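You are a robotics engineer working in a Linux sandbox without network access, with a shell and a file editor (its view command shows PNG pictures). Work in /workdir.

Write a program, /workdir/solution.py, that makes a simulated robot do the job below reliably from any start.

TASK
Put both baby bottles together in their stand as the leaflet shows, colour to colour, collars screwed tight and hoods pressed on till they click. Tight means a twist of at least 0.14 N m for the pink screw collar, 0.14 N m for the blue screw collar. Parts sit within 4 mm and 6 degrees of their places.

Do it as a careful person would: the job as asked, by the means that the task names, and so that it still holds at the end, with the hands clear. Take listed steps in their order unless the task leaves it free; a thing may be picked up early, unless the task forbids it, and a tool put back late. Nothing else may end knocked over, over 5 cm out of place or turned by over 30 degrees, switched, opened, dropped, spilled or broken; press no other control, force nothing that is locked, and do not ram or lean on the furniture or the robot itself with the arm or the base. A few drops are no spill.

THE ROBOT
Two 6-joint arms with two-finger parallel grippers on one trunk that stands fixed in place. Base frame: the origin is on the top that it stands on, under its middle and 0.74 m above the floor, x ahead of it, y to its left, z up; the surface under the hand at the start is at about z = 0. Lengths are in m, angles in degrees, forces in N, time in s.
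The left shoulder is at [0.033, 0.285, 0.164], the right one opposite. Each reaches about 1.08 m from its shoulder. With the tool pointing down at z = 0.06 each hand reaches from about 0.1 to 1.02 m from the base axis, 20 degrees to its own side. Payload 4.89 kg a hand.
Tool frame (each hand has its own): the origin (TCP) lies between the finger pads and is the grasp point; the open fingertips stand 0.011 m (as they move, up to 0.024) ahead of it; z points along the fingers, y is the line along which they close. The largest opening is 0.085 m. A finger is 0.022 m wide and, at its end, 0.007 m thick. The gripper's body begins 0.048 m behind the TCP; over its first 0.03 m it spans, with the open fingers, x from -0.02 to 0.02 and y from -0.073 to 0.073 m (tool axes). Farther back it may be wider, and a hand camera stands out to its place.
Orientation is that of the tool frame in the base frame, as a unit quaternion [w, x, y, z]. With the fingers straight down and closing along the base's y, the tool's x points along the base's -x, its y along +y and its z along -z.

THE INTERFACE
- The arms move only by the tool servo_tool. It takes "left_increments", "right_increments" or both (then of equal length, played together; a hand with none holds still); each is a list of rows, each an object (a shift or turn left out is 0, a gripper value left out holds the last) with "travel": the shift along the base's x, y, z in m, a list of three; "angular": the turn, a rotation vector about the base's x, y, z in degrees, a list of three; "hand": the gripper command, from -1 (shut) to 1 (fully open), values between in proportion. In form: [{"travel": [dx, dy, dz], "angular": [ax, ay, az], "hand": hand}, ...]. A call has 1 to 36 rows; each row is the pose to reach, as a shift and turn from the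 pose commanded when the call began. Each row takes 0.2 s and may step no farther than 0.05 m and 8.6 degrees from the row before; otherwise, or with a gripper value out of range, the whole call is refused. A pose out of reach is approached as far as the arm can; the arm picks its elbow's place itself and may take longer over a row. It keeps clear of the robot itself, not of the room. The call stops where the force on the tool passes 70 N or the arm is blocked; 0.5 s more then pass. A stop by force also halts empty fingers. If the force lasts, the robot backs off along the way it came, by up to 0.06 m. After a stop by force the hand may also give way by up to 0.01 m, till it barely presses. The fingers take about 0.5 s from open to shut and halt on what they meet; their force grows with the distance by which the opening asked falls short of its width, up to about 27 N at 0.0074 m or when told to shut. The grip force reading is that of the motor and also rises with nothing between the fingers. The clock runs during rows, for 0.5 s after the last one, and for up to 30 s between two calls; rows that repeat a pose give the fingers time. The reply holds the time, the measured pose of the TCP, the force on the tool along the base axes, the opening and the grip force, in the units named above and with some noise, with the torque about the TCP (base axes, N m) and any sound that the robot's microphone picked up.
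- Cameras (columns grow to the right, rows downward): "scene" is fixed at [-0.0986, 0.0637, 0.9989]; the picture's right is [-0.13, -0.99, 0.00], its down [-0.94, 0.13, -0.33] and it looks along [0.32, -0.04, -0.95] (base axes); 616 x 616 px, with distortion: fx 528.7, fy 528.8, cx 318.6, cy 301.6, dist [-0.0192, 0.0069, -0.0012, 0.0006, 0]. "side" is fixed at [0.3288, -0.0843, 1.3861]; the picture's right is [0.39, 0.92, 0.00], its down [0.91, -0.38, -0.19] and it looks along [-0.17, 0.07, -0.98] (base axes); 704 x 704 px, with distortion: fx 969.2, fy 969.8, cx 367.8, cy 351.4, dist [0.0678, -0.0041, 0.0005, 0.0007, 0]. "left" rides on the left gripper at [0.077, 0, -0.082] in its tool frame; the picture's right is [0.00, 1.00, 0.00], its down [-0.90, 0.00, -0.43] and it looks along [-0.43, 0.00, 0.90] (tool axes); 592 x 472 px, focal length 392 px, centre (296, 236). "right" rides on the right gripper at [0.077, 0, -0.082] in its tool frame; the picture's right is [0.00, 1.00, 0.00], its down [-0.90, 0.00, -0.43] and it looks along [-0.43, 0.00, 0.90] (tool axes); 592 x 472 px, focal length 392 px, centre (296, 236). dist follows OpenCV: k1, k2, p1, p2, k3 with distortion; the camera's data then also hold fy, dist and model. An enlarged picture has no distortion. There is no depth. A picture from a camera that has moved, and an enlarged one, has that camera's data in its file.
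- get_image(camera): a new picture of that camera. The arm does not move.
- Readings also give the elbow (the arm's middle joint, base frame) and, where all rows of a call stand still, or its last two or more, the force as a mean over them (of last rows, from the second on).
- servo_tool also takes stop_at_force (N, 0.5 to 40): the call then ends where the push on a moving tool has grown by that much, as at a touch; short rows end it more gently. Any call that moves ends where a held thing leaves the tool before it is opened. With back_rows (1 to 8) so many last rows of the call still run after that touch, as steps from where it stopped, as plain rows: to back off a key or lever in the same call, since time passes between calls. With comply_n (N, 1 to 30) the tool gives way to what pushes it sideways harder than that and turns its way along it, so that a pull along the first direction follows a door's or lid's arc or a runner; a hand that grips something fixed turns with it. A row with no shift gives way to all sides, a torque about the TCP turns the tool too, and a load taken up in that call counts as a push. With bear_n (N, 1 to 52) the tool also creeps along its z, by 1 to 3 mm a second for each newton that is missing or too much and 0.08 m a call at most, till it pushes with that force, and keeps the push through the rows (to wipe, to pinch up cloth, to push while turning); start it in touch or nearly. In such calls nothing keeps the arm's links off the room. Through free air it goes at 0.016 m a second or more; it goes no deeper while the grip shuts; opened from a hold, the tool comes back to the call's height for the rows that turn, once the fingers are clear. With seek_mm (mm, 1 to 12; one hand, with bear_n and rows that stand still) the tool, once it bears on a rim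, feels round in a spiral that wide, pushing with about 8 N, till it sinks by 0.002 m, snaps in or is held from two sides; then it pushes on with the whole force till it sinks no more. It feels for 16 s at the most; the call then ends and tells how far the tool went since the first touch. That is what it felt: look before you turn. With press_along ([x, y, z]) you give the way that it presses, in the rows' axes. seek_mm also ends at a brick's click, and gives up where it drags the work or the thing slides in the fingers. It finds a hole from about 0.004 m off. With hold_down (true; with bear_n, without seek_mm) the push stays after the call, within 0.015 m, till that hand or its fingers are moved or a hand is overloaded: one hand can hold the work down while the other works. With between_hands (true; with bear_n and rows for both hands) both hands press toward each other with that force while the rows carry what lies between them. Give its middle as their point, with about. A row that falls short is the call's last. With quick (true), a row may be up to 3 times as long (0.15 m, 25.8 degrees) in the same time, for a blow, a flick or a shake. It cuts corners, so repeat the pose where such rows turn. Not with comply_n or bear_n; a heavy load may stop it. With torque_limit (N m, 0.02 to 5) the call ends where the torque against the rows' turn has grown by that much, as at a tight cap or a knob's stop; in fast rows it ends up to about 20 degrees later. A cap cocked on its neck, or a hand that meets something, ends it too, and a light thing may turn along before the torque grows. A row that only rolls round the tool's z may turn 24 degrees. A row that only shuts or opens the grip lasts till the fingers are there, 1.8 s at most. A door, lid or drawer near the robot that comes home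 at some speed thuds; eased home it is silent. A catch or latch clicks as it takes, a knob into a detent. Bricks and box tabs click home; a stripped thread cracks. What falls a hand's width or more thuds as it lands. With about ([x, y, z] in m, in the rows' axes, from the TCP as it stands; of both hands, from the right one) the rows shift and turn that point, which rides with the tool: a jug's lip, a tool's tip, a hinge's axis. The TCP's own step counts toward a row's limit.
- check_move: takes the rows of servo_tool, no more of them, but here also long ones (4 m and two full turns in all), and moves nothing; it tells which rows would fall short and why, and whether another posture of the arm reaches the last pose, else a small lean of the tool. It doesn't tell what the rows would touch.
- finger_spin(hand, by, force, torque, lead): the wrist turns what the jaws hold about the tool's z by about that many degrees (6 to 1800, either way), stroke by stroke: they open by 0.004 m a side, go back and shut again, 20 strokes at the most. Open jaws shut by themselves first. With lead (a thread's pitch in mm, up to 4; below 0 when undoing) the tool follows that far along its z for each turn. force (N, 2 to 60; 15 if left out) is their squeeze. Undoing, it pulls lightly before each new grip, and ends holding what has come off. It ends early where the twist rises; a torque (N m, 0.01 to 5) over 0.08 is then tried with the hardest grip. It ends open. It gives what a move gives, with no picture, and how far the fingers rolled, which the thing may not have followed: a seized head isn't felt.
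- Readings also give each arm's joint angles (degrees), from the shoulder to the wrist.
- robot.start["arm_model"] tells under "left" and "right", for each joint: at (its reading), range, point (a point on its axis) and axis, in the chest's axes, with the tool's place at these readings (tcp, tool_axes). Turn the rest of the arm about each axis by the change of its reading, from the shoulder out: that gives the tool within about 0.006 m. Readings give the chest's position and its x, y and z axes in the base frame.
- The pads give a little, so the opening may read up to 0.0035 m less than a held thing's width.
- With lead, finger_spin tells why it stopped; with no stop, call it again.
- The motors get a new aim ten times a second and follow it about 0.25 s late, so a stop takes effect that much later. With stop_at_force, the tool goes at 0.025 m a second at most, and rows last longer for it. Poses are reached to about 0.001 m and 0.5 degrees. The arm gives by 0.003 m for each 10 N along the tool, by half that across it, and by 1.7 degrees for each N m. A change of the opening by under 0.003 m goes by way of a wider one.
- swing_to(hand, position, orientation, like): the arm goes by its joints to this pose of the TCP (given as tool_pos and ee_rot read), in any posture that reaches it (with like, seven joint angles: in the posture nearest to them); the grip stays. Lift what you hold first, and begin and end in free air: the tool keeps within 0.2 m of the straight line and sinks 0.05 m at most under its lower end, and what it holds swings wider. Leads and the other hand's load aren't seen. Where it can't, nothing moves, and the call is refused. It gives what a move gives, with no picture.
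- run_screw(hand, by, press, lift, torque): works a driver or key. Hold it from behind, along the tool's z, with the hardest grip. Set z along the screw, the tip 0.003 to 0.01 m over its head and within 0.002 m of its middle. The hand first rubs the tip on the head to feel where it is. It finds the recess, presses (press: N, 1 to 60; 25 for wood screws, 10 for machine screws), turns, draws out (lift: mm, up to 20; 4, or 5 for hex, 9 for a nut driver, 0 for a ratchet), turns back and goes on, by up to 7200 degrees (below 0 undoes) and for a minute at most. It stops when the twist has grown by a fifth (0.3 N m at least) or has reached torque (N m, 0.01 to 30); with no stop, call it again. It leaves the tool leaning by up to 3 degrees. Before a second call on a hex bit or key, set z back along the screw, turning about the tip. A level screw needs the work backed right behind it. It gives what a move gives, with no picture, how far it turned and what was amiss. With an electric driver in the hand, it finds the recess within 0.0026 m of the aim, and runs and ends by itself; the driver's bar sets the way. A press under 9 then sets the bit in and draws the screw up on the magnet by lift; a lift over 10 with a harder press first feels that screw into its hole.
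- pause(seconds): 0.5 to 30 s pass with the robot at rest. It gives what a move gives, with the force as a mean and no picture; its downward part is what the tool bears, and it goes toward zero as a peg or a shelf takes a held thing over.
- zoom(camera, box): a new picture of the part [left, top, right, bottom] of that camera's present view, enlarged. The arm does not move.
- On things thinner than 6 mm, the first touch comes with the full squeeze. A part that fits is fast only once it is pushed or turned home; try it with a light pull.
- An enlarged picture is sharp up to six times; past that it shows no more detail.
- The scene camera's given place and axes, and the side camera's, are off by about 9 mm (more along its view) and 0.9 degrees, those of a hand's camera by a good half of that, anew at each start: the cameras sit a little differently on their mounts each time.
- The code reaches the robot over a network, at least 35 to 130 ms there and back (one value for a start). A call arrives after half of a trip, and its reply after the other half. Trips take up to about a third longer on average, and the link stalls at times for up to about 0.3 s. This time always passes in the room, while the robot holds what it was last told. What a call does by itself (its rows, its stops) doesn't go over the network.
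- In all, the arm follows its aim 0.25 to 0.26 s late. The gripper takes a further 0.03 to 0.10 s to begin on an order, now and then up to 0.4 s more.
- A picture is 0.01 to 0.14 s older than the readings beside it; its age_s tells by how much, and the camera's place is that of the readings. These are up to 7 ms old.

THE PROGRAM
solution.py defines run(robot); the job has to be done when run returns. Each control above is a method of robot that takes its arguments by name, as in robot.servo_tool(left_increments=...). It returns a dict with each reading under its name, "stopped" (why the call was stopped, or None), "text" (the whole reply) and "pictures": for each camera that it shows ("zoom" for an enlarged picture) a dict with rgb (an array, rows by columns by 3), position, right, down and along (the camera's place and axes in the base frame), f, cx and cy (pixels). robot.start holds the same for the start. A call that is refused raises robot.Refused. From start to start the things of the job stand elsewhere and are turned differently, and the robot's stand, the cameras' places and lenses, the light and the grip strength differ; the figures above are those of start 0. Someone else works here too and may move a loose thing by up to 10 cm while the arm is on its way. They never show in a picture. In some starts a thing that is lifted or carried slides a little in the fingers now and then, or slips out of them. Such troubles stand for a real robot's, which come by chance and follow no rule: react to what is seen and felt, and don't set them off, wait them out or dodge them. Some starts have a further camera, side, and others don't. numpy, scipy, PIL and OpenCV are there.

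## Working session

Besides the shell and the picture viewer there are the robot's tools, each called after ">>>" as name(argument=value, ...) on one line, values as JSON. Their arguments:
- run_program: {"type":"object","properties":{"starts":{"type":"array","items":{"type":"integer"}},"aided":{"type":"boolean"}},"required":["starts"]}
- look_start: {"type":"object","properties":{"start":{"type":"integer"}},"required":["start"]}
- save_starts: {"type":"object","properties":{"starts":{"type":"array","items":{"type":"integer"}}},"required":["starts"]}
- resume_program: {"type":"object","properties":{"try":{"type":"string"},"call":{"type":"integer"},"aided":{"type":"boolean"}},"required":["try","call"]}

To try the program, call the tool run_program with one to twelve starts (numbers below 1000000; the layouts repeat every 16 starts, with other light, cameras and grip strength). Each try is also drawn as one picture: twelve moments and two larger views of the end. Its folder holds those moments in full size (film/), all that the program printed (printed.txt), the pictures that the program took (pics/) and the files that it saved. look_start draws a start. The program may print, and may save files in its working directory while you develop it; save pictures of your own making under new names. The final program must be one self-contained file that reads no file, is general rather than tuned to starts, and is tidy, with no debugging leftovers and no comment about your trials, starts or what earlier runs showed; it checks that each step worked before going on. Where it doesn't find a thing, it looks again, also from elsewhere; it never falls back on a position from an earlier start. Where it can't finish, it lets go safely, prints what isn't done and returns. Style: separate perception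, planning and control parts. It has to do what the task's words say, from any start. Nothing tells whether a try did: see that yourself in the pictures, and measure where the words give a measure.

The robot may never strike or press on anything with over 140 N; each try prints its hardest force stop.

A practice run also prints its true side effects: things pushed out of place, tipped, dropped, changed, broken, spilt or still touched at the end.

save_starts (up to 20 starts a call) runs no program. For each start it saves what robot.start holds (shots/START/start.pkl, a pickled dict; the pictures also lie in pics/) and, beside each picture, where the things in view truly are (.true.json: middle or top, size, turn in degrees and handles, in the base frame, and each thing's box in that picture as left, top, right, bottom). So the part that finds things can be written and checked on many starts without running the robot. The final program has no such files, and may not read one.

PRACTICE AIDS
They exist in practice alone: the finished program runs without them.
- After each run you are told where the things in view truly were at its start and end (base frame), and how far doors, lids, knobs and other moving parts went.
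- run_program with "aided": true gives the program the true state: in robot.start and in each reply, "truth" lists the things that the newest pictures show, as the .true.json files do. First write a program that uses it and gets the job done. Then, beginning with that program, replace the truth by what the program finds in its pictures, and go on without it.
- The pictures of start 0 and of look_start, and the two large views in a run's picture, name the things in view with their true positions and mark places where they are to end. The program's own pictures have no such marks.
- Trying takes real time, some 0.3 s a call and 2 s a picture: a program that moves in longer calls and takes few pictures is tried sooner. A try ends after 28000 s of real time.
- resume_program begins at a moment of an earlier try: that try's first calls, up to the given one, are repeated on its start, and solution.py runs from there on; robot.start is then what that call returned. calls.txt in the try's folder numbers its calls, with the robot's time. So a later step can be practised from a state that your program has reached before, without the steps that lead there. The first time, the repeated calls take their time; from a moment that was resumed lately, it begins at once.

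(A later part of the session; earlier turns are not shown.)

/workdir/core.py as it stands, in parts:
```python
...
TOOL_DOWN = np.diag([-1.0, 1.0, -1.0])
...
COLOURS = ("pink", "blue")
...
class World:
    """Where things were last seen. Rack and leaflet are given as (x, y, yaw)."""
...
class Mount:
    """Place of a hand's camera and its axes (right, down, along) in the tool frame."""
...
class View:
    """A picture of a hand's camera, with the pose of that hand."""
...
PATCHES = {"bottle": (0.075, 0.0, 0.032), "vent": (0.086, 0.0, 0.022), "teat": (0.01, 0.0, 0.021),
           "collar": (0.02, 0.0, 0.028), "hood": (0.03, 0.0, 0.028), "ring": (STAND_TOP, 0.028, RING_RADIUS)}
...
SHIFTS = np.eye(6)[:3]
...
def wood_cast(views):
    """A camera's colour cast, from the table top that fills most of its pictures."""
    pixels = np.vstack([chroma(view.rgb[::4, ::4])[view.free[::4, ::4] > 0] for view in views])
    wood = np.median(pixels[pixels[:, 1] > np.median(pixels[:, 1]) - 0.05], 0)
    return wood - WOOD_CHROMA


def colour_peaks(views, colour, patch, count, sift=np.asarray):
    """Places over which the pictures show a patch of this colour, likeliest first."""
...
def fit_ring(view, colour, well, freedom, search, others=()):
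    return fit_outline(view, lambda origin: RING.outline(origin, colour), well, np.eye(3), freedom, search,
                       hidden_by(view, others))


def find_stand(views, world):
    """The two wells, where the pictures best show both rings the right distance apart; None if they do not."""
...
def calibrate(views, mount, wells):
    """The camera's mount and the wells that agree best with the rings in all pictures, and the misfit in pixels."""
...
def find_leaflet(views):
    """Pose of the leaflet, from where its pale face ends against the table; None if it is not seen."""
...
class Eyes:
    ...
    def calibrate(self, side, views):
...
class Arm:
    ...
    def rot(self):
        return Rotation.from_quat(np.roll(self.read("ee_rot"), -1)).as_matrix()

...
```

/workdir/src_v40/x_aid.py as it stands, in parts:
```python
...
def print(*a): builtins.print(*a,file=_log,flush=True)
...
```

>>> run_program(starts=[111,112,113,114,115,116,117,118,119,120,121,122])

```text
start 111: the program ran to its end; ended at 646 s after 362 calls; force stops 0; side effects: none; picture: runs/040_start111/film.png
truly, at the start (base frame, m): bottle stand middle [0.172, -0.002, 0.018], turned -85.0 degrees; pink baby bottle middle [0.225, -0.175, 0.061], turned -119.0 degrees; green vent tube middle [0.247, 0.258, 0.058], turned -82.0 degrees; bottle teat middle [0.056, 0.266, 0.024], turned -101.0 degrees; blue baby bottle middle [0.143, 0.171, 0.061], turned -94.0 degrees; green vent tube middle [0.258, 0.183, 0.058], turned -82.0 degrees; bottle teat middle [0.162, 0.252, 0.024], turned -91.0 degrees; pink screw collar middle [0.036, 0.16, 0.013], turned -119.0 degrees; pink bottle hood middle [0.155, -0.294, 0.026], turned -69.0 degrees; blue screw collar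 middle [0.106, -0.177, 0.013], turned -125.0 degrees; blue bottle hood middle [0.276, -0.284, 0.026], turned -116.0 degrees; leaflet middle [0.451, 0.026, 0.133], turned -82.0 degrees; draining rack middle [0.253, 0.221, 0.039], turned -82.0 degrees
truly, at the end (base frame, m): bottle stand middle [0.172, -0.002, 0.018], turned -85.0 degrees; pink baby bottle middle [0.166, 0.056, 0.071], turned -91.0 degrees; green vent tube middle [0.178, -0.058, 0.106], turned -134.0 degrees; bottle teat middle [0.178, -0.059, 0.158], turned -42.0 degrees; blue baby bottle middle [0.178, -0.059, 0.071], turned -115.0 degrees; green vent tube middle [0.166, 0.056, 0.106], turned -113.0 degrees; bottle teat middle [0.166, 0.056, 0.158], turned 40.0 degrees; pink screw collar middle [0.166, 0.056, 0.132], turned -110.0 degrees; pink bottle hood middle [0.166, 0.056, 0.166], turned 131.0 degrees; blue screw collar middle [0.178, -0.059, 0.132], turned -167.0 degrees; blue bottle hood middle [0.178, -0.059, 0.166], turned -56.0 degrees; draining rack middle [0.253, 0.221, 0.039], turned -82.0 degrees

start 112: the program ran to its end; ended at 669 s after 365 calls; force stops 0; side effects: none; picture: runs/040_start112/film.png
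truly, at the start (base frame, m): bottle stand middle [0.138, -0.039, 0.018], turned -92.0 degrees; pink baby bottle middle [0.231, -0.214, 0.061], turned -66.0 degrees; green vent tube middle [0.267, 0.249, 0.058], turned -98.0 degrees; bottle teat middle [0.009, 0.212, 0.024], turned -121.0 degrees; blue baby bottle middle [0.259, 0.091, 0.061], turned -78.0 degrees; green vent tube middle [0.256, 0.174, 0.058], turned -98.0 degrees; bottle teat middle [0.085, 0.199, 0.024], turned -88.0 degrees; pink screw collar middle [0.1, 0.121, 0.013], turned -85.0 degrees; pink bottle hood middle [0.113, -0.205, 0.026], turned -116.0 degrees; blue screw collar middle [0.006, -0.166, 0.013], turned -107.0 degrees; blue bottle hood middle [0.329, -0.222, 0.026], turned -83.0 degrees; leaflet middle [0.439, 0.058, 0.133], turned -84.0 degrees; draining rack middle [0.261, 0.212, 0.039], turned -98.0 degrees
truly, at the end (base frame, m): bottle stand middle [0.138, -0.039, 0.018], turned -92.0 degrees; pink baby bottle middle [0.141, 0.02, 0.071], turned 94.0 degrees; green vent tube middle [0.136, -0.098, 0.106], turned -159.0 degrees; bottle teat middle [0.136, -0.098, 0.158], turned -21.0 degrees; blue baby bottle middle [0.136, -0.098, 0.071], turned -59.0 degrees; green vent tube middle [0.141, 0.019, 0.106], turned -128.0 degrees; bottle teat middle [0.141, 0.019, 0.158], turned -76.0 degrees; pink screw collar middle [0.141, 0.02, 0.132], turned 45.0 degrees; pink bottle hood middle [0.141, 0.02, 0.166], turned -165.0 degrees; blue screw collar middle [0.136, -0.098, 0.132], turned 153.0 degrees; blue bottle hood middle [0.136, -0.098, 0.166], turned -73.0 degrees; draining rack middle [0.261, 0.212, 0.039], turned -98.0 degrees; leaflet middle [0.439, 0.058, 0.133],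 turned -84.0 degrees

start 113: the program ran to its end; ended at 748 s after 411 calls; force stops 0; side effects: none; picture: runs/040_start113/film.png
truly, at the start (base frame, m): bottle stand middle [0.158, -0.066, 0.018], turned -119.0 degrees; pink baby bottle middle [0.238, -0.247, 0.061], turned -64.0 degrees; green vent tube middle [0.298, 0.287, 0.058], turned -78.0 degrees; bottle teat middle [0.079, 0.304, 0.024], turned -76.0 degrees; blue baby bottle middle [0.2, 0.15, 0.061], turned -61.0 degrees; green vent tube middle [0.313, 0.212, 0.058], turned -78.0 degrees; bottle teat middle [0.151, 0.278, 0.024], turned -66.0 degrees; pink screw collar middle [0.106, 0.176, 0.013], turned -78.0 degrees; pink bottle hood middle [0.041, -0.246, 0.026], turned -80.0 degrees; blue screw collar middle [0.006, -0.125, 0.013], turned -116.0 degrees; blue bottle hood middle [0.211, -0.372, 0.026], turned -114.0 degrees; draining rack middle [0.305, 0.25, 0.039], turned -78.0 degrees; leaflet middle [0.438, -0.068, 0.133], turned -79.0 degrees
truly, at the end (base frame, m): bottle stand middle [0.157, -0.067, 0.018], turned -119.0 degrees; pink baby bottle middle [0.185, -0.017, 0.071], turned -70.0 degrees; green vent tube middle [0.129, -0.118, 0.106], turned -151.0 degrees; bottle teat middle [0.129, -0.118, 0.158], turned 121.0 degrees; blue baby bottle middle [0.129, -0.118, 0.071], turned -86.0 degrees; green vent tube middle [0.185, -0.017, 0.106], turned -126.0 degrees; bottle teat middle [0.185, -0.017, 0.158], turned 110.0 degrees; pink screw collar middle [0.185, -0.017, 0.132], turned -105.0 degrees; pink bottle hood middle [0.185, -0.017, 0.166], turned -142.0 degrees; blue screw collar middle [0.129, -0.118, 0.132], turned 159.0 degrees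; blue bottle hood middle [0.129, -0.118, 0.166], turned 145.0 degrees; draining rack middle [0.305, 0.25, 0.039], turned -78.0 degrees; leaflet middle [0.438, -0.068, 0.133], turned -79.0 degrees

start 114: the program ran to its end; ended at 648 s after 366 calls; force stops 0; side effects: none; picture: runs/040_start114/film.png
truly, at the start (base frame, m): bottle stand middle [0.157, -0.064, 0.018], turned -82.0 degrees; pink baby bottle middle [0.28, -0.186, 0.061], turned -111.0 degrees; green vent tube middle [0.304, 0.304, 0.058], turned -87.0 degrees; bottle teat middle [0.061, 0.227, 0.024], turned -127.0 degrees; blue baby bottle middle [0.219, 0.139, 0.061], turned -102.0 degrees; green vent tube middle [0.308, 0.228, 0.058], turned -87.0 degrees; bottle teat middle [0.208, 0.26, 0.024], turned -120.0 degrees; pink screw collar middle [0.035, 0.146, 0.013], turned -80.0 degrees; pink bottle hood middle [0.143, -0.233, 0.026], turned -96.0 degrees; blue screw collar middle [0.031, -0.165, 0.013], turned -122.0 degrees; blue bottle hood middle [0.172, -0.317, 0.026], turned -59.0 degrees; leaflet middle [0.453, -0.047, 0.133], turned -92.0 degrees; draining rack middle [0.306, 0.266, 0.039], turned -87.0 degrees
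truly, at the end (base frame, m): bottle stand middle [0.157, -0.064, 0.018], turned -82.0 degrees; pink baby bottle middle [0.149, -0.006, 0.071], turned -123.0 degrees; green vent tube middle [0.164, -0.121, 0.106], turned -158.0 degrees; bottle teat middle [0.149, -0.007, 0.158], turned -87.0 degrees; blue baby bottle middle [0.164, -0.122, 0.071], turned -84.0 degrees; green vent tube middle [0.149, -0.007, 0.106], turned -137.0 degrees; bottle teat middle [0.164, -0.121, 0.158], turned -12.0 degrees; pink screw collar middle [0.149, -0.006, 0.132], turned -51.0 degrees; pink bottle hood middle [0.149, -0.006, 0.166], turned -96.0 degrees; blue screw collar middle [0.164, -0.122, 0.132], turned -33.0 degrees; blue bottle hood middle [0.164, -0.122, 0.166], turned 102.0 degrees; draining rack middle [0.306, 0.266, 0.039], turned -87.0 degrees

start 115: the program ran to its end; ended at 66 s after 39 calls; force stops 0; side effects: none; picture: runs/040_start115/film.png
truly, at the start (base frame, m): bottle stand middle [0.19, -0.054, 0.018], turned -104.0 degrees; pink baby bottle middle [0.29, -0.265, 0.061], turned -93.0 degrees; green vent tube middle [0.231, 0.318, 0.058], turned -78.0 degrees; bottle teat middle [0.006, 0.288, 0.024], turned -111.0 degrees; blue baby bottle middle [0.138, 0.156, 0.061], turned -95.0 degrees; green vent tube middle [0.247, 0.243, 0.058], turned -78.0 degrees; bottle teat middle [0.11, 0.253, 0.024], turned -63.0 degrees; pink screw collar middle [0.003, 0.107, 0.013], turned -77.0 degrees; pink bottle hood middle [0.156, -0.228, 0.026], turned -120.0 degrees; blue screw collar middle [0.022, -0.104, 0.013], turned -57.0 degrees; blue bottle hood middle [0.22, -0.394, 0.026], turned -123.0 degrees; leaflet middle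 [0.469, -0.161, 0.133], turned -99.0 degrees; draining rack middle [0.239, 0.281, 0.039], turned -78.0 degrees
truly, at the end (base frame, m): bottle stand middle [0.19, -0.054, 0.018], turned -104.0 degrees; pink baby bottle middle [0.29, -0.265, 0.061], turned -93.0 degrees; green vent tube middle [0.231, 0.318, 0.058], turned -78.0 degrees; bottle teat middle [0.006, 0.288, 0.024], turned -111.0 degrees; blue baby bottle middle [0.138, 0.156, 0.061], turned -95.0 degrees; green vent tube middle [0.247, 0.243, 0.058], turned -78.0 degrees; bottle teat middle [0.11, 0.253, 0.024], turned -63.0 degrees; pink screw collar middle [0.003, 0.107, 0.013], turned -77.0 degrees; pink bottle hood middle [0.156, -0.228, 0.026], turned -120.0 degrees; blue screw collar middle [0.022, -0.104, 0.013], turned -57.0 degrees; blue bottle hood middle [0.22, -0.394, 0.026], turned -123.0 degrees; leaflet middle [0.469, -0.161, 0.133], turned -99.0 degrees; draining rack middle [0.239, 0.281, 0.039], turned -78.0 degrees
Stopped: the left hand's camera does not find the stand. Not done: put the bottle in its place on the pink side; put the bottle in its place on the blue side, and the steps after that.

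start 116: the program ran to its end; ended at 719 s after 388 calls; force stops 0; side effects: none; picture: runs/040_start116/film.png
truly, at the start (base frame, m): bottle stand middle [0.165, -0.005, 0.018], turned -103.0 degrees; pink baby bottle middle [0.174, -0.209, 0.061], turned -52.0 degrees; green vent tube middle [0.244, 0.323, 0.058], turned -66.0 degrees; bottle teat middle [0.034, 0.301, 0.024], turned -123.0 degrees; blue baby bottle middle [0.149, 0.177, 0.061], turned -99.0 degrees; green vent tube middle [0.275, 0.254, 0.058], turned -66.0 degrees; bottle teat middle [0.15, 0.309, 0.024], turned -108.0 degrees; pink screw collar middle [0.031, 0.158, 0.013], turned -97.0 degrees; pink bottle hood middle [0.172, -0.332, 0.026], turned -72.0 degrees; blue screw collar middle [0.061, -0.259, 0.013], turned -116.0 degrees; blue bottle hood middle [0.296, -0.31, 0.026], turned -93.0 degrees; leaflet middle [0.474, -0.153, 0.133], turned -84.0 degrees; draining rack middle [0.26, 0.288, 0.039], turned -66.0 degrees
truly, at the end (base frame, m): bottle stand middle [0.165, -0.005, 0.018], turned -103.0 degrees; pink baby bottle middle [0.177, 0.051, 0.071], turned 26.0 degrees; green vent tube middle [0.152, -0.062, 0.106], turned 168.0 degrees; bottle teat middle [0.153, -0.062, 0.158], turned -53.0 degrees; blue baby bottle middle [0.153, -0.062, 0.071], turned -109.0 degrees; green vent tube middle [0.177, 0.05, 0.106], turned -106.0 degrees; bottle teat middle [0.178, 0.051, 0.158], turned -59.0 degrees; pink screw collar middle [0.177, 0.051, 0.132], turned -93.0 degrees; pink bottle hood middle [0.177, 0.051, 0.166], turned -81.0 degrees; blue screw collar middle [0.153, -0.062, 0.132], turned 34.0 degrees; blue bottle hood middle [0.153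, -0.062, 0.165], turned -32.0 degrees; leaflet middle [0.474, -0.153, 0.133], turned -84.0 degrees; draining rack middle [0.26, 0.288, 0.039], turned -66.0 degrees

start 117: the program ran to its end; ended at 718 s after 385 calls; force stops 0; side effects: none; picture: runs/040_start117/film.png
truly, at the start (base frame, m): bottle stand middle [0.191, -0.016, 0.018], turned -87.0 degrees; pink baby bottle middle [0.218, -0.186, 0.061], turned -82.0 degrees; green vent tube middle [0.267, 0.253, 0.058], turned -96.0 degrees; bottle teat middle [0.123, 0.244, 0.024], turned -95.0 degrees; blue baby bottle middle [0.075, 0.128, 0.061], turned -66.0 degrees; green vent tube middle [0.259, 0.178, 0.058], turned -96.0 degrees; bottle teat middle [0.17, 0.319, 0.024], turned -92.0 degrees; pink screw collar middle [-0.013, 0.191, 0.013], turned -82.0 degrees; pink bottle hood middle [0.085, -0.222, 0.026], turned -62.0 degrees; blue screw collar middle [0.064, -0.127, 0.013], turned -99.0 degrees; blue bottle hood middle [0.253, -0.289, 0.026], turned -70.0 degrees; leaflet middle [0.446, 0.034, 0.133], turned -92.0 degrees; draining rack middle [0.263, 0.215, 0.039], turned -96.0 degrees
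truly, at the end (base frame, m): bottle stand middle [0.191, -0.016, 0.018], turned -87.0 degrees; pink baby bottle middle [0.187, 0.042, 0.071], turned -53.0 degrees; green vent tube middle [0.195, -0.073, 0.106], turned -148.0 degrees; bottle teat middle [0.188, 0.042, 0.158], turned -56.0 degrees; blue baby bottle middle [0.195, -0.073, 0.071], turned -68.0 degrees; green vent tube middle [0.187, 0.043, 0.106], turned -117.0 degrees; bottle teat middle [0.195, -0.072, 0.158], turned 90.0 degrees; pink screw collar middle [0.187, 0.042, 0.132], turned -39.0 degrees; pink bottle hood middle [0.187, 0.042, 0.165], turned -131.0 degrees; blue screw collar middle [0.195, -0.073, 0.132], turned -113.0 degrees; blue bottle hood middle [0.195, -0.073, 0.166], turned -30.0 degrees; draining rack middle [0.263, 0.215, 0.039], turned -96.0 degrees

start 118: the program ran to its end; ended at 654 s after 376 calls; force stops 0; side effects: none; picture: runs/040_start118/film.png
truly, at the start (base frame, m): bottle stand middle [0.178, -0.058, 0.018], turned -99.0 degrees; pink baby bottle middle [0.353, -0.211, 0.061], turned -103.0 degrees; green vent tube middle [0.303, 0.207, 0.058], turned -78.0 degrees; bottle teat middle [-0.005, 0.266, 0.024], turned -61.0 degrees; blue baby bottle middle [0.186, 0.184, 0.061], turned -129.0 degrees; green vent tube middle [0.318, 0.132, 0.058], turned -78.0 degrees; bottle teat middle [0.21, 0.276, 0.024], turned -105.0 degrees; pink screw collar middle [0.055, 0.099, 0.013], turned -111.0 degrees; pink bottle hood middle [0.098, -0.257, 0.026], turned -107.0 degrees; blue screw collar middle [0.031, -0.098, 0.013], turned -101.0 degrees; blue bottle hood middle [0.248, -0.281, 0.026], turned -63.0 degrees; leaflet middle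 [0.478, 0.085, 0.133], turned -90.0 degrees; draining rack middle [0.311, 0.17, 0.039], turned -78.0 degrees
truly, at the end (base frame, m): bottle stand middle [0.178, -0.058, 0.018], turned -99.0 degrees; pink baby bottle middle [0.187, -0.001, 0.071], turned -66.0 degrees; green vent tube middle [0.171, -0.114, 0.106], turned -120.0 degrees; bottle teat middle [0.17, -0.114, 0.157], turned 86.0 degrees; blue baby bottle middle [0.17, -0.114, 0.071], turned -151.0 degrees; green vent tube middle [0.186, -0.001, 0.106], turned -112.0 degrees; bottle teat middle [0.186, -0.001, 0.158], turned -109.0 degrees; pink screw collar middle [0.187, -0.001, 0.132], turned -45.0 degrees; pink bottle hood middle [0.187, -0.001, 0.166], turned -158.0 degrees; blue screw collar middle [0.17, -0.114, 0.132], turned -173.0 degrees; blue bottle hood middle [0.17, -0.114, 0.165], turned -33.0 degrees; leaflet middle [0.478, 0.085, 0.133], turned -90.0 degrees; draining rack middle [0.311, 0.17, 0.039], turned -78.0 degrees

start 119: the program ran to its end; ended at 721 s after 394 calls; force stops 0; side effects: none; picture: runs/040_start119/film.png
truly, at the start (base frame, m): bottle stand middle [0.153, -0.065, 0.018], turned -64.0 degrees; pink baby bottle middle [0.212, -0.239, 0.061], turned -118.0 degrees; green vent tube middle [0.228, 0.338, 0.058], turned -79.0 degrees; bottle teat middle [-0.008, 0.267, 0.024], turned -89.0 degrees; blue baby bottle middle [0.235, 0.142, 0.061], turned -68.0 degrees; green vent tube middle [0.243, 0.263, 0.058], turned -79.0 degrees; bottle teat middle [0.074, 0.208, 0.024], turned -68.0 degrees; pink screw collar middle [-0.007, 0.177, 0.013], turned -115.0 degrees; pink bottle hood middle [0.07, -0.242, 0.026], turned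 -110.0 degrees; blue screw collar middle [-0.006, -0.132, 0.013], turned -103.0 degrees; blue bottle hood middle [0.229, -0.366, 0.026], turned -112.0 degrees; leaflet middle [0.405, -0.076, 0.133], turned -90.0 degrees; draining rack middle [0.235, 0.3, 0.039], turned -79.0 degrees
truly, at the end (base frame, m): bottle stand middle [0.153, -0.065, 0.018], turned -65.0 degrees; pink baby bottle middle [0.127, -0.012, 0.071], turned 79.0 degrees; bottle teat middle [0.177, -0.119, 0.158], turned -60.0 degrees; blue baby bottle middle [0.178, -0.119, 0.071], turned -39.0 degrees; green vent tube middle [0.127, -0.012, 0.106], turned -92.0 degrees; bottle teat middle [0.128, -0.012, 0.158], turned -59.0 degrees; pink screw collar middle [0.127, -0.012, 0.132], turned -57.0 degrees; pink bottle hood middle [0.127, -0.012, 0.166], turned -151.0 degrees; blue screw collar middle [0.178, -0.119, 0.132], turned -166.0 degrees; blue bottle hood middle [0.178, -0.119, 0.165], turned -151.0 degrees; draining rack middle [0.235, 0.3, 0.039], turned -79.0 degrees; leaflet middle [0.405, -0.076, 0.133], turned -90.0 degrees

start 120: the program ran to its end; ended at 730 s after 393 calls; force stops 0; side effects: none; picture: runs/040_start120/film.png
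truly, at the start (base frame, m): bottle stand middle [0.201, -0.061, 0.018], turned -90.0 degrees; pink baby bottle middle [0.266, -0.248, 0.061], turned -95.0 degrees; green vent tube middle [0.276, 0.181, 0.058], turned -70.0 degrees; bottle teat middle [-0.016, 0.268, 0.024], turned -66.0 degrees; blue baby bottle middle [0.098, 0.079, 0.061], turned -111.0 degrees; green vent tube middle [0.302, 0.109, 0.058], turned -70.0 degrees; bottle teat middle [0.164, 0.302, 0.024], turned -76.0 degrees; pink screw collar middle [0.118, 0.17, 0.013], turned -95.0 degrees; pink bottle hood middle [0.156, -0.316, 0.026], turned -89.0 degrees; blue screw collar middle [0.019, -0.262, 0.013], turned -84.0 degrees; blue bottle hood middle [0.387, -0.249, 0.026], turned -90.0 degrees; leaflet middle [0.482, 0.054, 0.133], turned -84.0 degrees; draining rack middle [0.289, 0.145, 0.039], turned -70.0 degrees
truly, at the end (base frame, m): bottle stand middle [0.202, -0.061, 0.018], turned -90.0 degrees; pink baby bottle middle [0.201, -0.004, 0.071], turned -35.0 degrees; green vent tube middle [0.203, -0.119, 0.106], turned -122.0 degrees; bottle teat middle [0.203, -0.119, 0.158], turned 20.0 degrees; blue baby bottle middle [0.202, -0.118, 0.071], turned -99.0 degrees; green vent tube middle [0.202, -0.005, 0.106], turned -95.0 degrees; bottle teat middle [0.202, -0.004, 0.157], turned 120.0 degrees; pink screw collar middle [0.201, -0.004, 0.132], turned -147.0 degrees; pink bottle hood middle [0.201, -0.004, 0.165], turned 92.0 degrees; blue screw collar middle [0.202, -0.118, 0.132], turned 45.0 degrees; blue bottle hood middle [0.202, -0.118, 0.166], turned -98.0 degrees; draining rack middle [0.289, 0.145, 0.039], turned -70.0 degrees; leaflet middle [0.482, 0.054, 0.133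], turned -84.0 degrees

start 121: the program ran to its end; ended at 693 s after 376 calls; force stops 0; side effects: none; picture: runs/040_start121/film.png
truly, at the start (base frame, m): bottle stand middle [0.121, 0.024, 0.018], turned -91.0 degrees; pink baby bottle middle [0.268, -0.138, 0.061], turned -66.0 degrees; green vent tube middle [0.239, 0.263, 0.058], turned -76.0 degrees; bottle teat middle [0.045, 0.2, 0.024], turned -80.0 degrees; blue baby bottle middle [0.141, 0.196, 0.061], turned -57.0 degrees; green vent tube middle [0.258, 0.19, 0.058], turned -76.0 degrees; bottle teat middle [0.027, 0.27, 0.024], turned -103.0 degrees; pink screw collar middle [-0.054, 0.103, 0.013], turned -121.0 degrees; pink bottle hood middle [0.176, -0.193, 0.026], turned -79.0 degrees; blue screw collar middle [-0.025, -0.128, 0.013], turned -70.0 degrees; blue bottle hood middle [0.34, -0.279, 0.026], turned -74.0 degrees; leaflet middle [0.448, 0.052, 0.133], turned -88.0 degrees; draining rack middle [0.249, 0.227, 0.039], turned -76.0 degrees
truly, at the end (base frame, m): bottle stand middle [0.12, 0.024, 0.018], turned -91.0 degrees; pink baby bottle middle [0.121, 0.081, 0.071], turned -29.0 degrees; green vent tube middle [0.119, -0.033, 0.106], turned -116.0 degrees; bottle teat middle [0.121, 0.08, 0.157], turned -54.0 degrees; blue baby bottle middle [0.119, -0.033, 0.071], turned -129.0 degrees; green vent tube middle [0.122, 0.081, 0.106], turned -118.0 degrees; bottle teat middle [0.119, -0.032, 0.158], turned -25.0 degrees; pink screw collar middle [0.121, 0.081, 0.132], turned 156.0 degrees; pink bottle hood middle [0.121, 0.081, 0.165], turned 162.0 degrees; blue screw collar middle [0.119, -0.033, 0.132], turned 29.0 degrees; blue bottle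 hood middle [0.119, -0.033, 0.166], turned -15.0 degrees; draining rack middle [0.249, 0.227, 0.039], turned -76.0 degrees

start 122: the program ran to its end; ended at 717 s after 386 calls; force stops 0; side effects: none; picture: runs/040_start122/film.png
truly, at the start (base frame, m): bottle stand middle [0.141, -0.061, 0.018], turned -108.0 degrees; pink baby bottle middle [0.337, -0.155, 0.061], turned -91.0 degrees; green vent tube middle [0.306, 0.274, 0.058], turned -110.0 degrees; bottle teat middle [0.017, 0.224, 0.024], turned -69.0 degrees; blue baby bottle middle [0.279, 0.06, 0.061], turned -54.0 degrees; green vent tube middle [0.28, 0.203, 0.058], turned -110.0 degrees; bottle teat middle [0.149, 0.214, 0.024], turned -116.0 degrees; pink screw collar middle [0.158, 0.116, 0.013], turned -124.0 degrees; pink bottle hood middle [0.158, -0.237, 0.026], turned -77.0 degrees; blue screw collar middle [0.004, -0.248, 0.013], turned -103.0 degrees; blue bottle hood middle [0.247, -0.396, 0.026], turned -84.0 degrees; leaflet middle [0.491, -0.032, 0.133], turned -91.0 degrees; draining rack middle [0.293, 0.239, 0.039], turned -110.0 degrees
truly, at the end (base frame, m): bottle stand middle [0.14, -0.061, 0.018], turned -109.0 degrees; pink baby bottle middle [0.158, -0.006, 0.071], turned -95.0 degrees; bottle teat middle [0.122, -0.117, 0.158], turned 8.0 degrees; blue baby bottle middle [0.122, -0.117, 0.071], turned -107.0 degrees; green vent tube middle [0.16, -0.006, 0.106], turned -154.0 degrees; bottle teat middle [0.159, -0.006, 0.157], turned -111.0 degrees; pink screw collar middle [0.158, -0.006, 0.132], turned -122.0 degrees; pink bottle hood middle [0.158, -0.006, 0.165], turned -87.0 degrees; blue screw collar middle [0.122, -0.117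, 0.132], turned -179.0 degrees; blue bottle hood middle [0.122, -0.117, 0.165], turned 113.0 degrees; draining rack middle [0.293, 0.239, 0.039], turned -110.0 degrees
```

```bash
cd /workdir; ls runs/040_start115 runs/040_start115/pics; cat runs/040_start115/calls.txt | awk '{print $1,$2,$4}' | paste -sd' ' | fold -w 3000; f=$(ls runs/040_start115/pics/*_left.json | sed -n 2p); cat $f; python3 - <<'EOF'
import cv2,glob,numpy as np
F=sorted(glob.glob('/workdir/runs/040_start115/pics/*_left.png'))
ims=[cv2.imread(f) for f in F][:9]
while len(ims)%3: ims.append(ims[0]*0)
cv2.imwrite('/workdir/view/m.png',np.vstack([np.hstack(ims[i:i+3]) for i in range(0,len(ims),3)]))
EOF
```

```text
runs/040_start115:
calls.txt
film
film.png
pics
printed.txt
solution.py

runs/040_start115/pics:
000_left.json
000_left.png
000_right.json
000_right.png
000_scene.json
000_scene.png
000_side.json
000_side.png
008_left.json
008_left.png
011_left.json
011_left.png
013_left.json
013_left.png
018_left.json
018_left.png
020_left.json
020_left.png
023_left.json
023_left.png
027_left.json
027_left.png
029_left.json
029_left.png
032_left.json
032_left.png
036_left.json
036_left.png
038_left.json
038_left.png
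042_left.json
042_left.png
046_left.json
046_left.png
1 1.4 servo_tool 2 2.4 servo_tool 3 4.7 servo_tool 4 6.5 servo_tool 5 7.5 servo_tool 6 11.2 servo_tool 7 11.3 get_image 8 13.1 servo_tool 9 13.2 get_image 10 17.5 servo_tool 11 17.6 get_image 12 19.2 servo_tool 13 24.4 servo_tool 14 24.4 get_image 15 26.2 servo_tool 16 26.3 get_image 17 30.7 servo_tool 18 30.7 get_image 19 32.1 servo_tool 20 35.7 servo_tool 21 35.8 get_image 22 37.9 servo_tool 23 38.0 get_image 24 41.6 servo_tool 25 41.6 get_image 26 43.0 servo_tool 27 47.0 servo_tool 28 47.0 get_image 29 50.8 servo_tool 30 50.9 get_image 31 54.3 servo_tool 32 57.5 servo_tool 33 57.5 get_image 34 58.8 servo_tool 35 60.5 servo_tool 36 60.5 get_image 37 61.5 servo_tool 38 62.5 servo_tool 39 66.1 servo_tool
{"position": [0.1201, 0.0131, 0.442], "right": [-0.8667, 0.4988, -0.0013], "down": [0.4488, 0.7811, 0.4342], "along": [0.2176, 0.3758, -0.9008], "f": 392.2, "cx": 296.0, "cy": 236.0, "age_s": 0.027}
```

View /workdir/view/m.png

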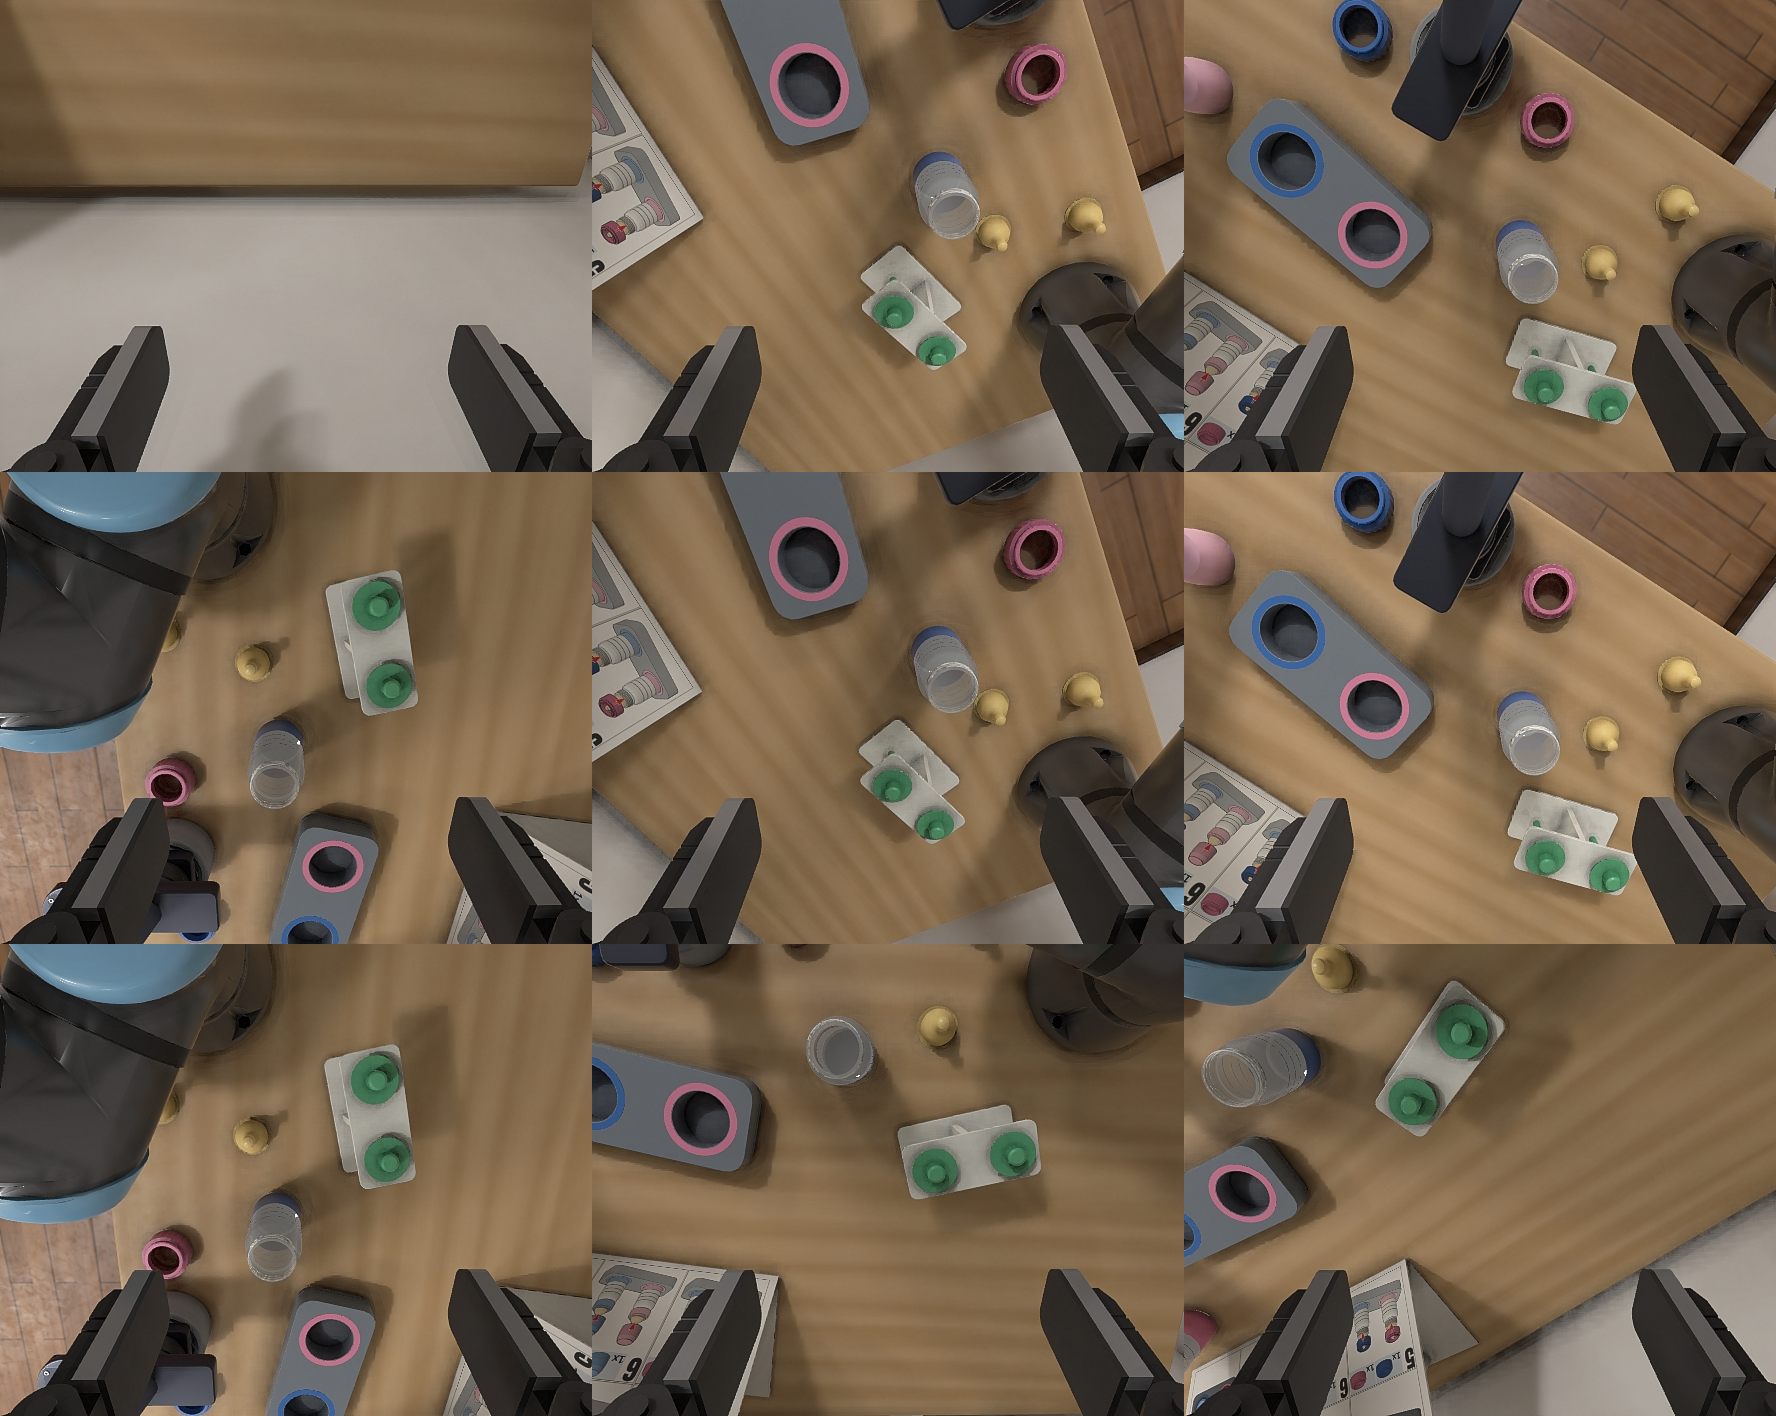

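```bash
cd /workdir; cat > un.py <<'EOF'
"""views from the pictures of an unaided run"""
from core import *
import glob,json
np.set_printoptions(precision=4,suppress=True,linewidth=200)
def load(f):
    pic=json.load(open(f[:-4]+'.json')); pic['rgb']=cv2.cvtColor(cv2.imread(f),cv2.COLOR_BGR2RGB); return pic
def axes(p): return Rotation.from_matrix(np.column_stack([p[k] for k in('right','down','along')])).as_matrix()
def views(run,side,opening=0.085):
    F=sorted(glob.glob(f'runs/{run}/pics/*_{side}.png'),key=lambda f:int(f.split('/')[-1].split('_')[0]))
    M=Mount(np.array([0.077,0,-0.082]),TOOL_DOWN.T@axes(load(F[0])))
    for f in F[1:]:
        p=load(f); rot=axes(p)@M.axes.T
        yield View(p,np.array(p['position'])-rot@M.place,rot,opening,M)
EOF
cat > t21.py <<'EOF'
from un import *
V=list(views('040_start115','left'))[:3]
c=wood_cast(V); print(c)
for v in V: v.cast=c
for v in V:
    for col in COLOURS:
        for s in colour_peaks([v],col,PATCHES['ring'],3):
            r=fit_ring(v,col,s,SHIFTS[:2]*0.02,0.015); print(col,s[:2],r.foot[:2],round(r.score,2),round(r.seen,2))
    print()
print(find_stand(V,World()))
EOF
python3 t21.py
```

```text
[ 0.0129 -0.0203]
pink [0.204 0.006] [0.2041 0.0051] 1.0 1.0
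pink [0.    0.096] [0.001  0.0967] 0.28 1.0
pink [0.018 0.114] [0.0154 0.1147] 0.24 1.0
blue [0.141 0.159] [0.1407 0.1588] 0.17 1.0
blue [0.126 0.099] [0.1263 0.0971] 0.07 1.0

pink [0.207 0.006] [0.2065 0.0044] 1.0 1.0
pink [-0.006  0.105] [-0.0044  0.1062] 0.24 1.0
pink [ 0.15  -0.225] [ 0.1442 -0.2204] 0.37 0.56
blue [ 0.18  -0.108] [ 0.1788 -0.109 ] 0.98 1.0
blue [ 0.012 -0.096] [ 0.0139 -0.0928] 0.42 0.6
blue [ 0.039 -0.087] [ 0.0338 -0.1039] 0.24 0.72

pink [0.204 0.   ] [ 0.2052 -0.0009] 1.0 1.0
pink [0.    0.117] [0.0029 0.1198] 0.47 0.74
pink [0.03  0.114] [0.0172 0.1053] 0.28 0.73
blue [ 0.177 -0.111] [ 0.1776 -0.1132] 1.0 0.5
blue [-0.015  0.42 ] [-0.0148  0.422 ] 0.25 0.6
blue [-0.009  0.396] [-0.008   0.4017] 0.07 0.81

{'pink': array([0.2065, 0.0044, 0.    ]), 'blue': array([ 0.1788, -0.109 ,  0.    ])}
```

```bash
cd /workdir; cat >> t21.py <<'EOF'
print('leaflet',find_leaflet(V))
print(calibrate(V,Mount(np.array([0.077,0,-0.082]),V[0].rot.T@V[0].axes),find_stand(V,World()))[1:])
EOF
python3 t21.py | tail -3; cat runs/040_start115/printed.txt | head -5; head -c 600 runs/040_start115/calls.txt | head -5
```

```text
{'pink': array([0.2065, 0.0044, 0.    ]), 'blue': array([ 0.1788, -0.109 ,  0.    ])}
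leaflet [ 0.17   0.058 -0.25 ]
({'pink': array([0.2065, 0.0044, 0.    ]), 'blue': array([ 0.1788, -0.109 ,  0.    ])}, inf)
Stopped: the left hand's camera does not find the stand. Not done: put the bottle in its place on the pink side; put the bottle in its place on the blue side, and the steps after that.
1 1.4 s servo_tool
2 2.4 s servo_tool
3 4.7 s servo_tool
4 6.5 s servo_tool
5 7.5 s servo_tool
```

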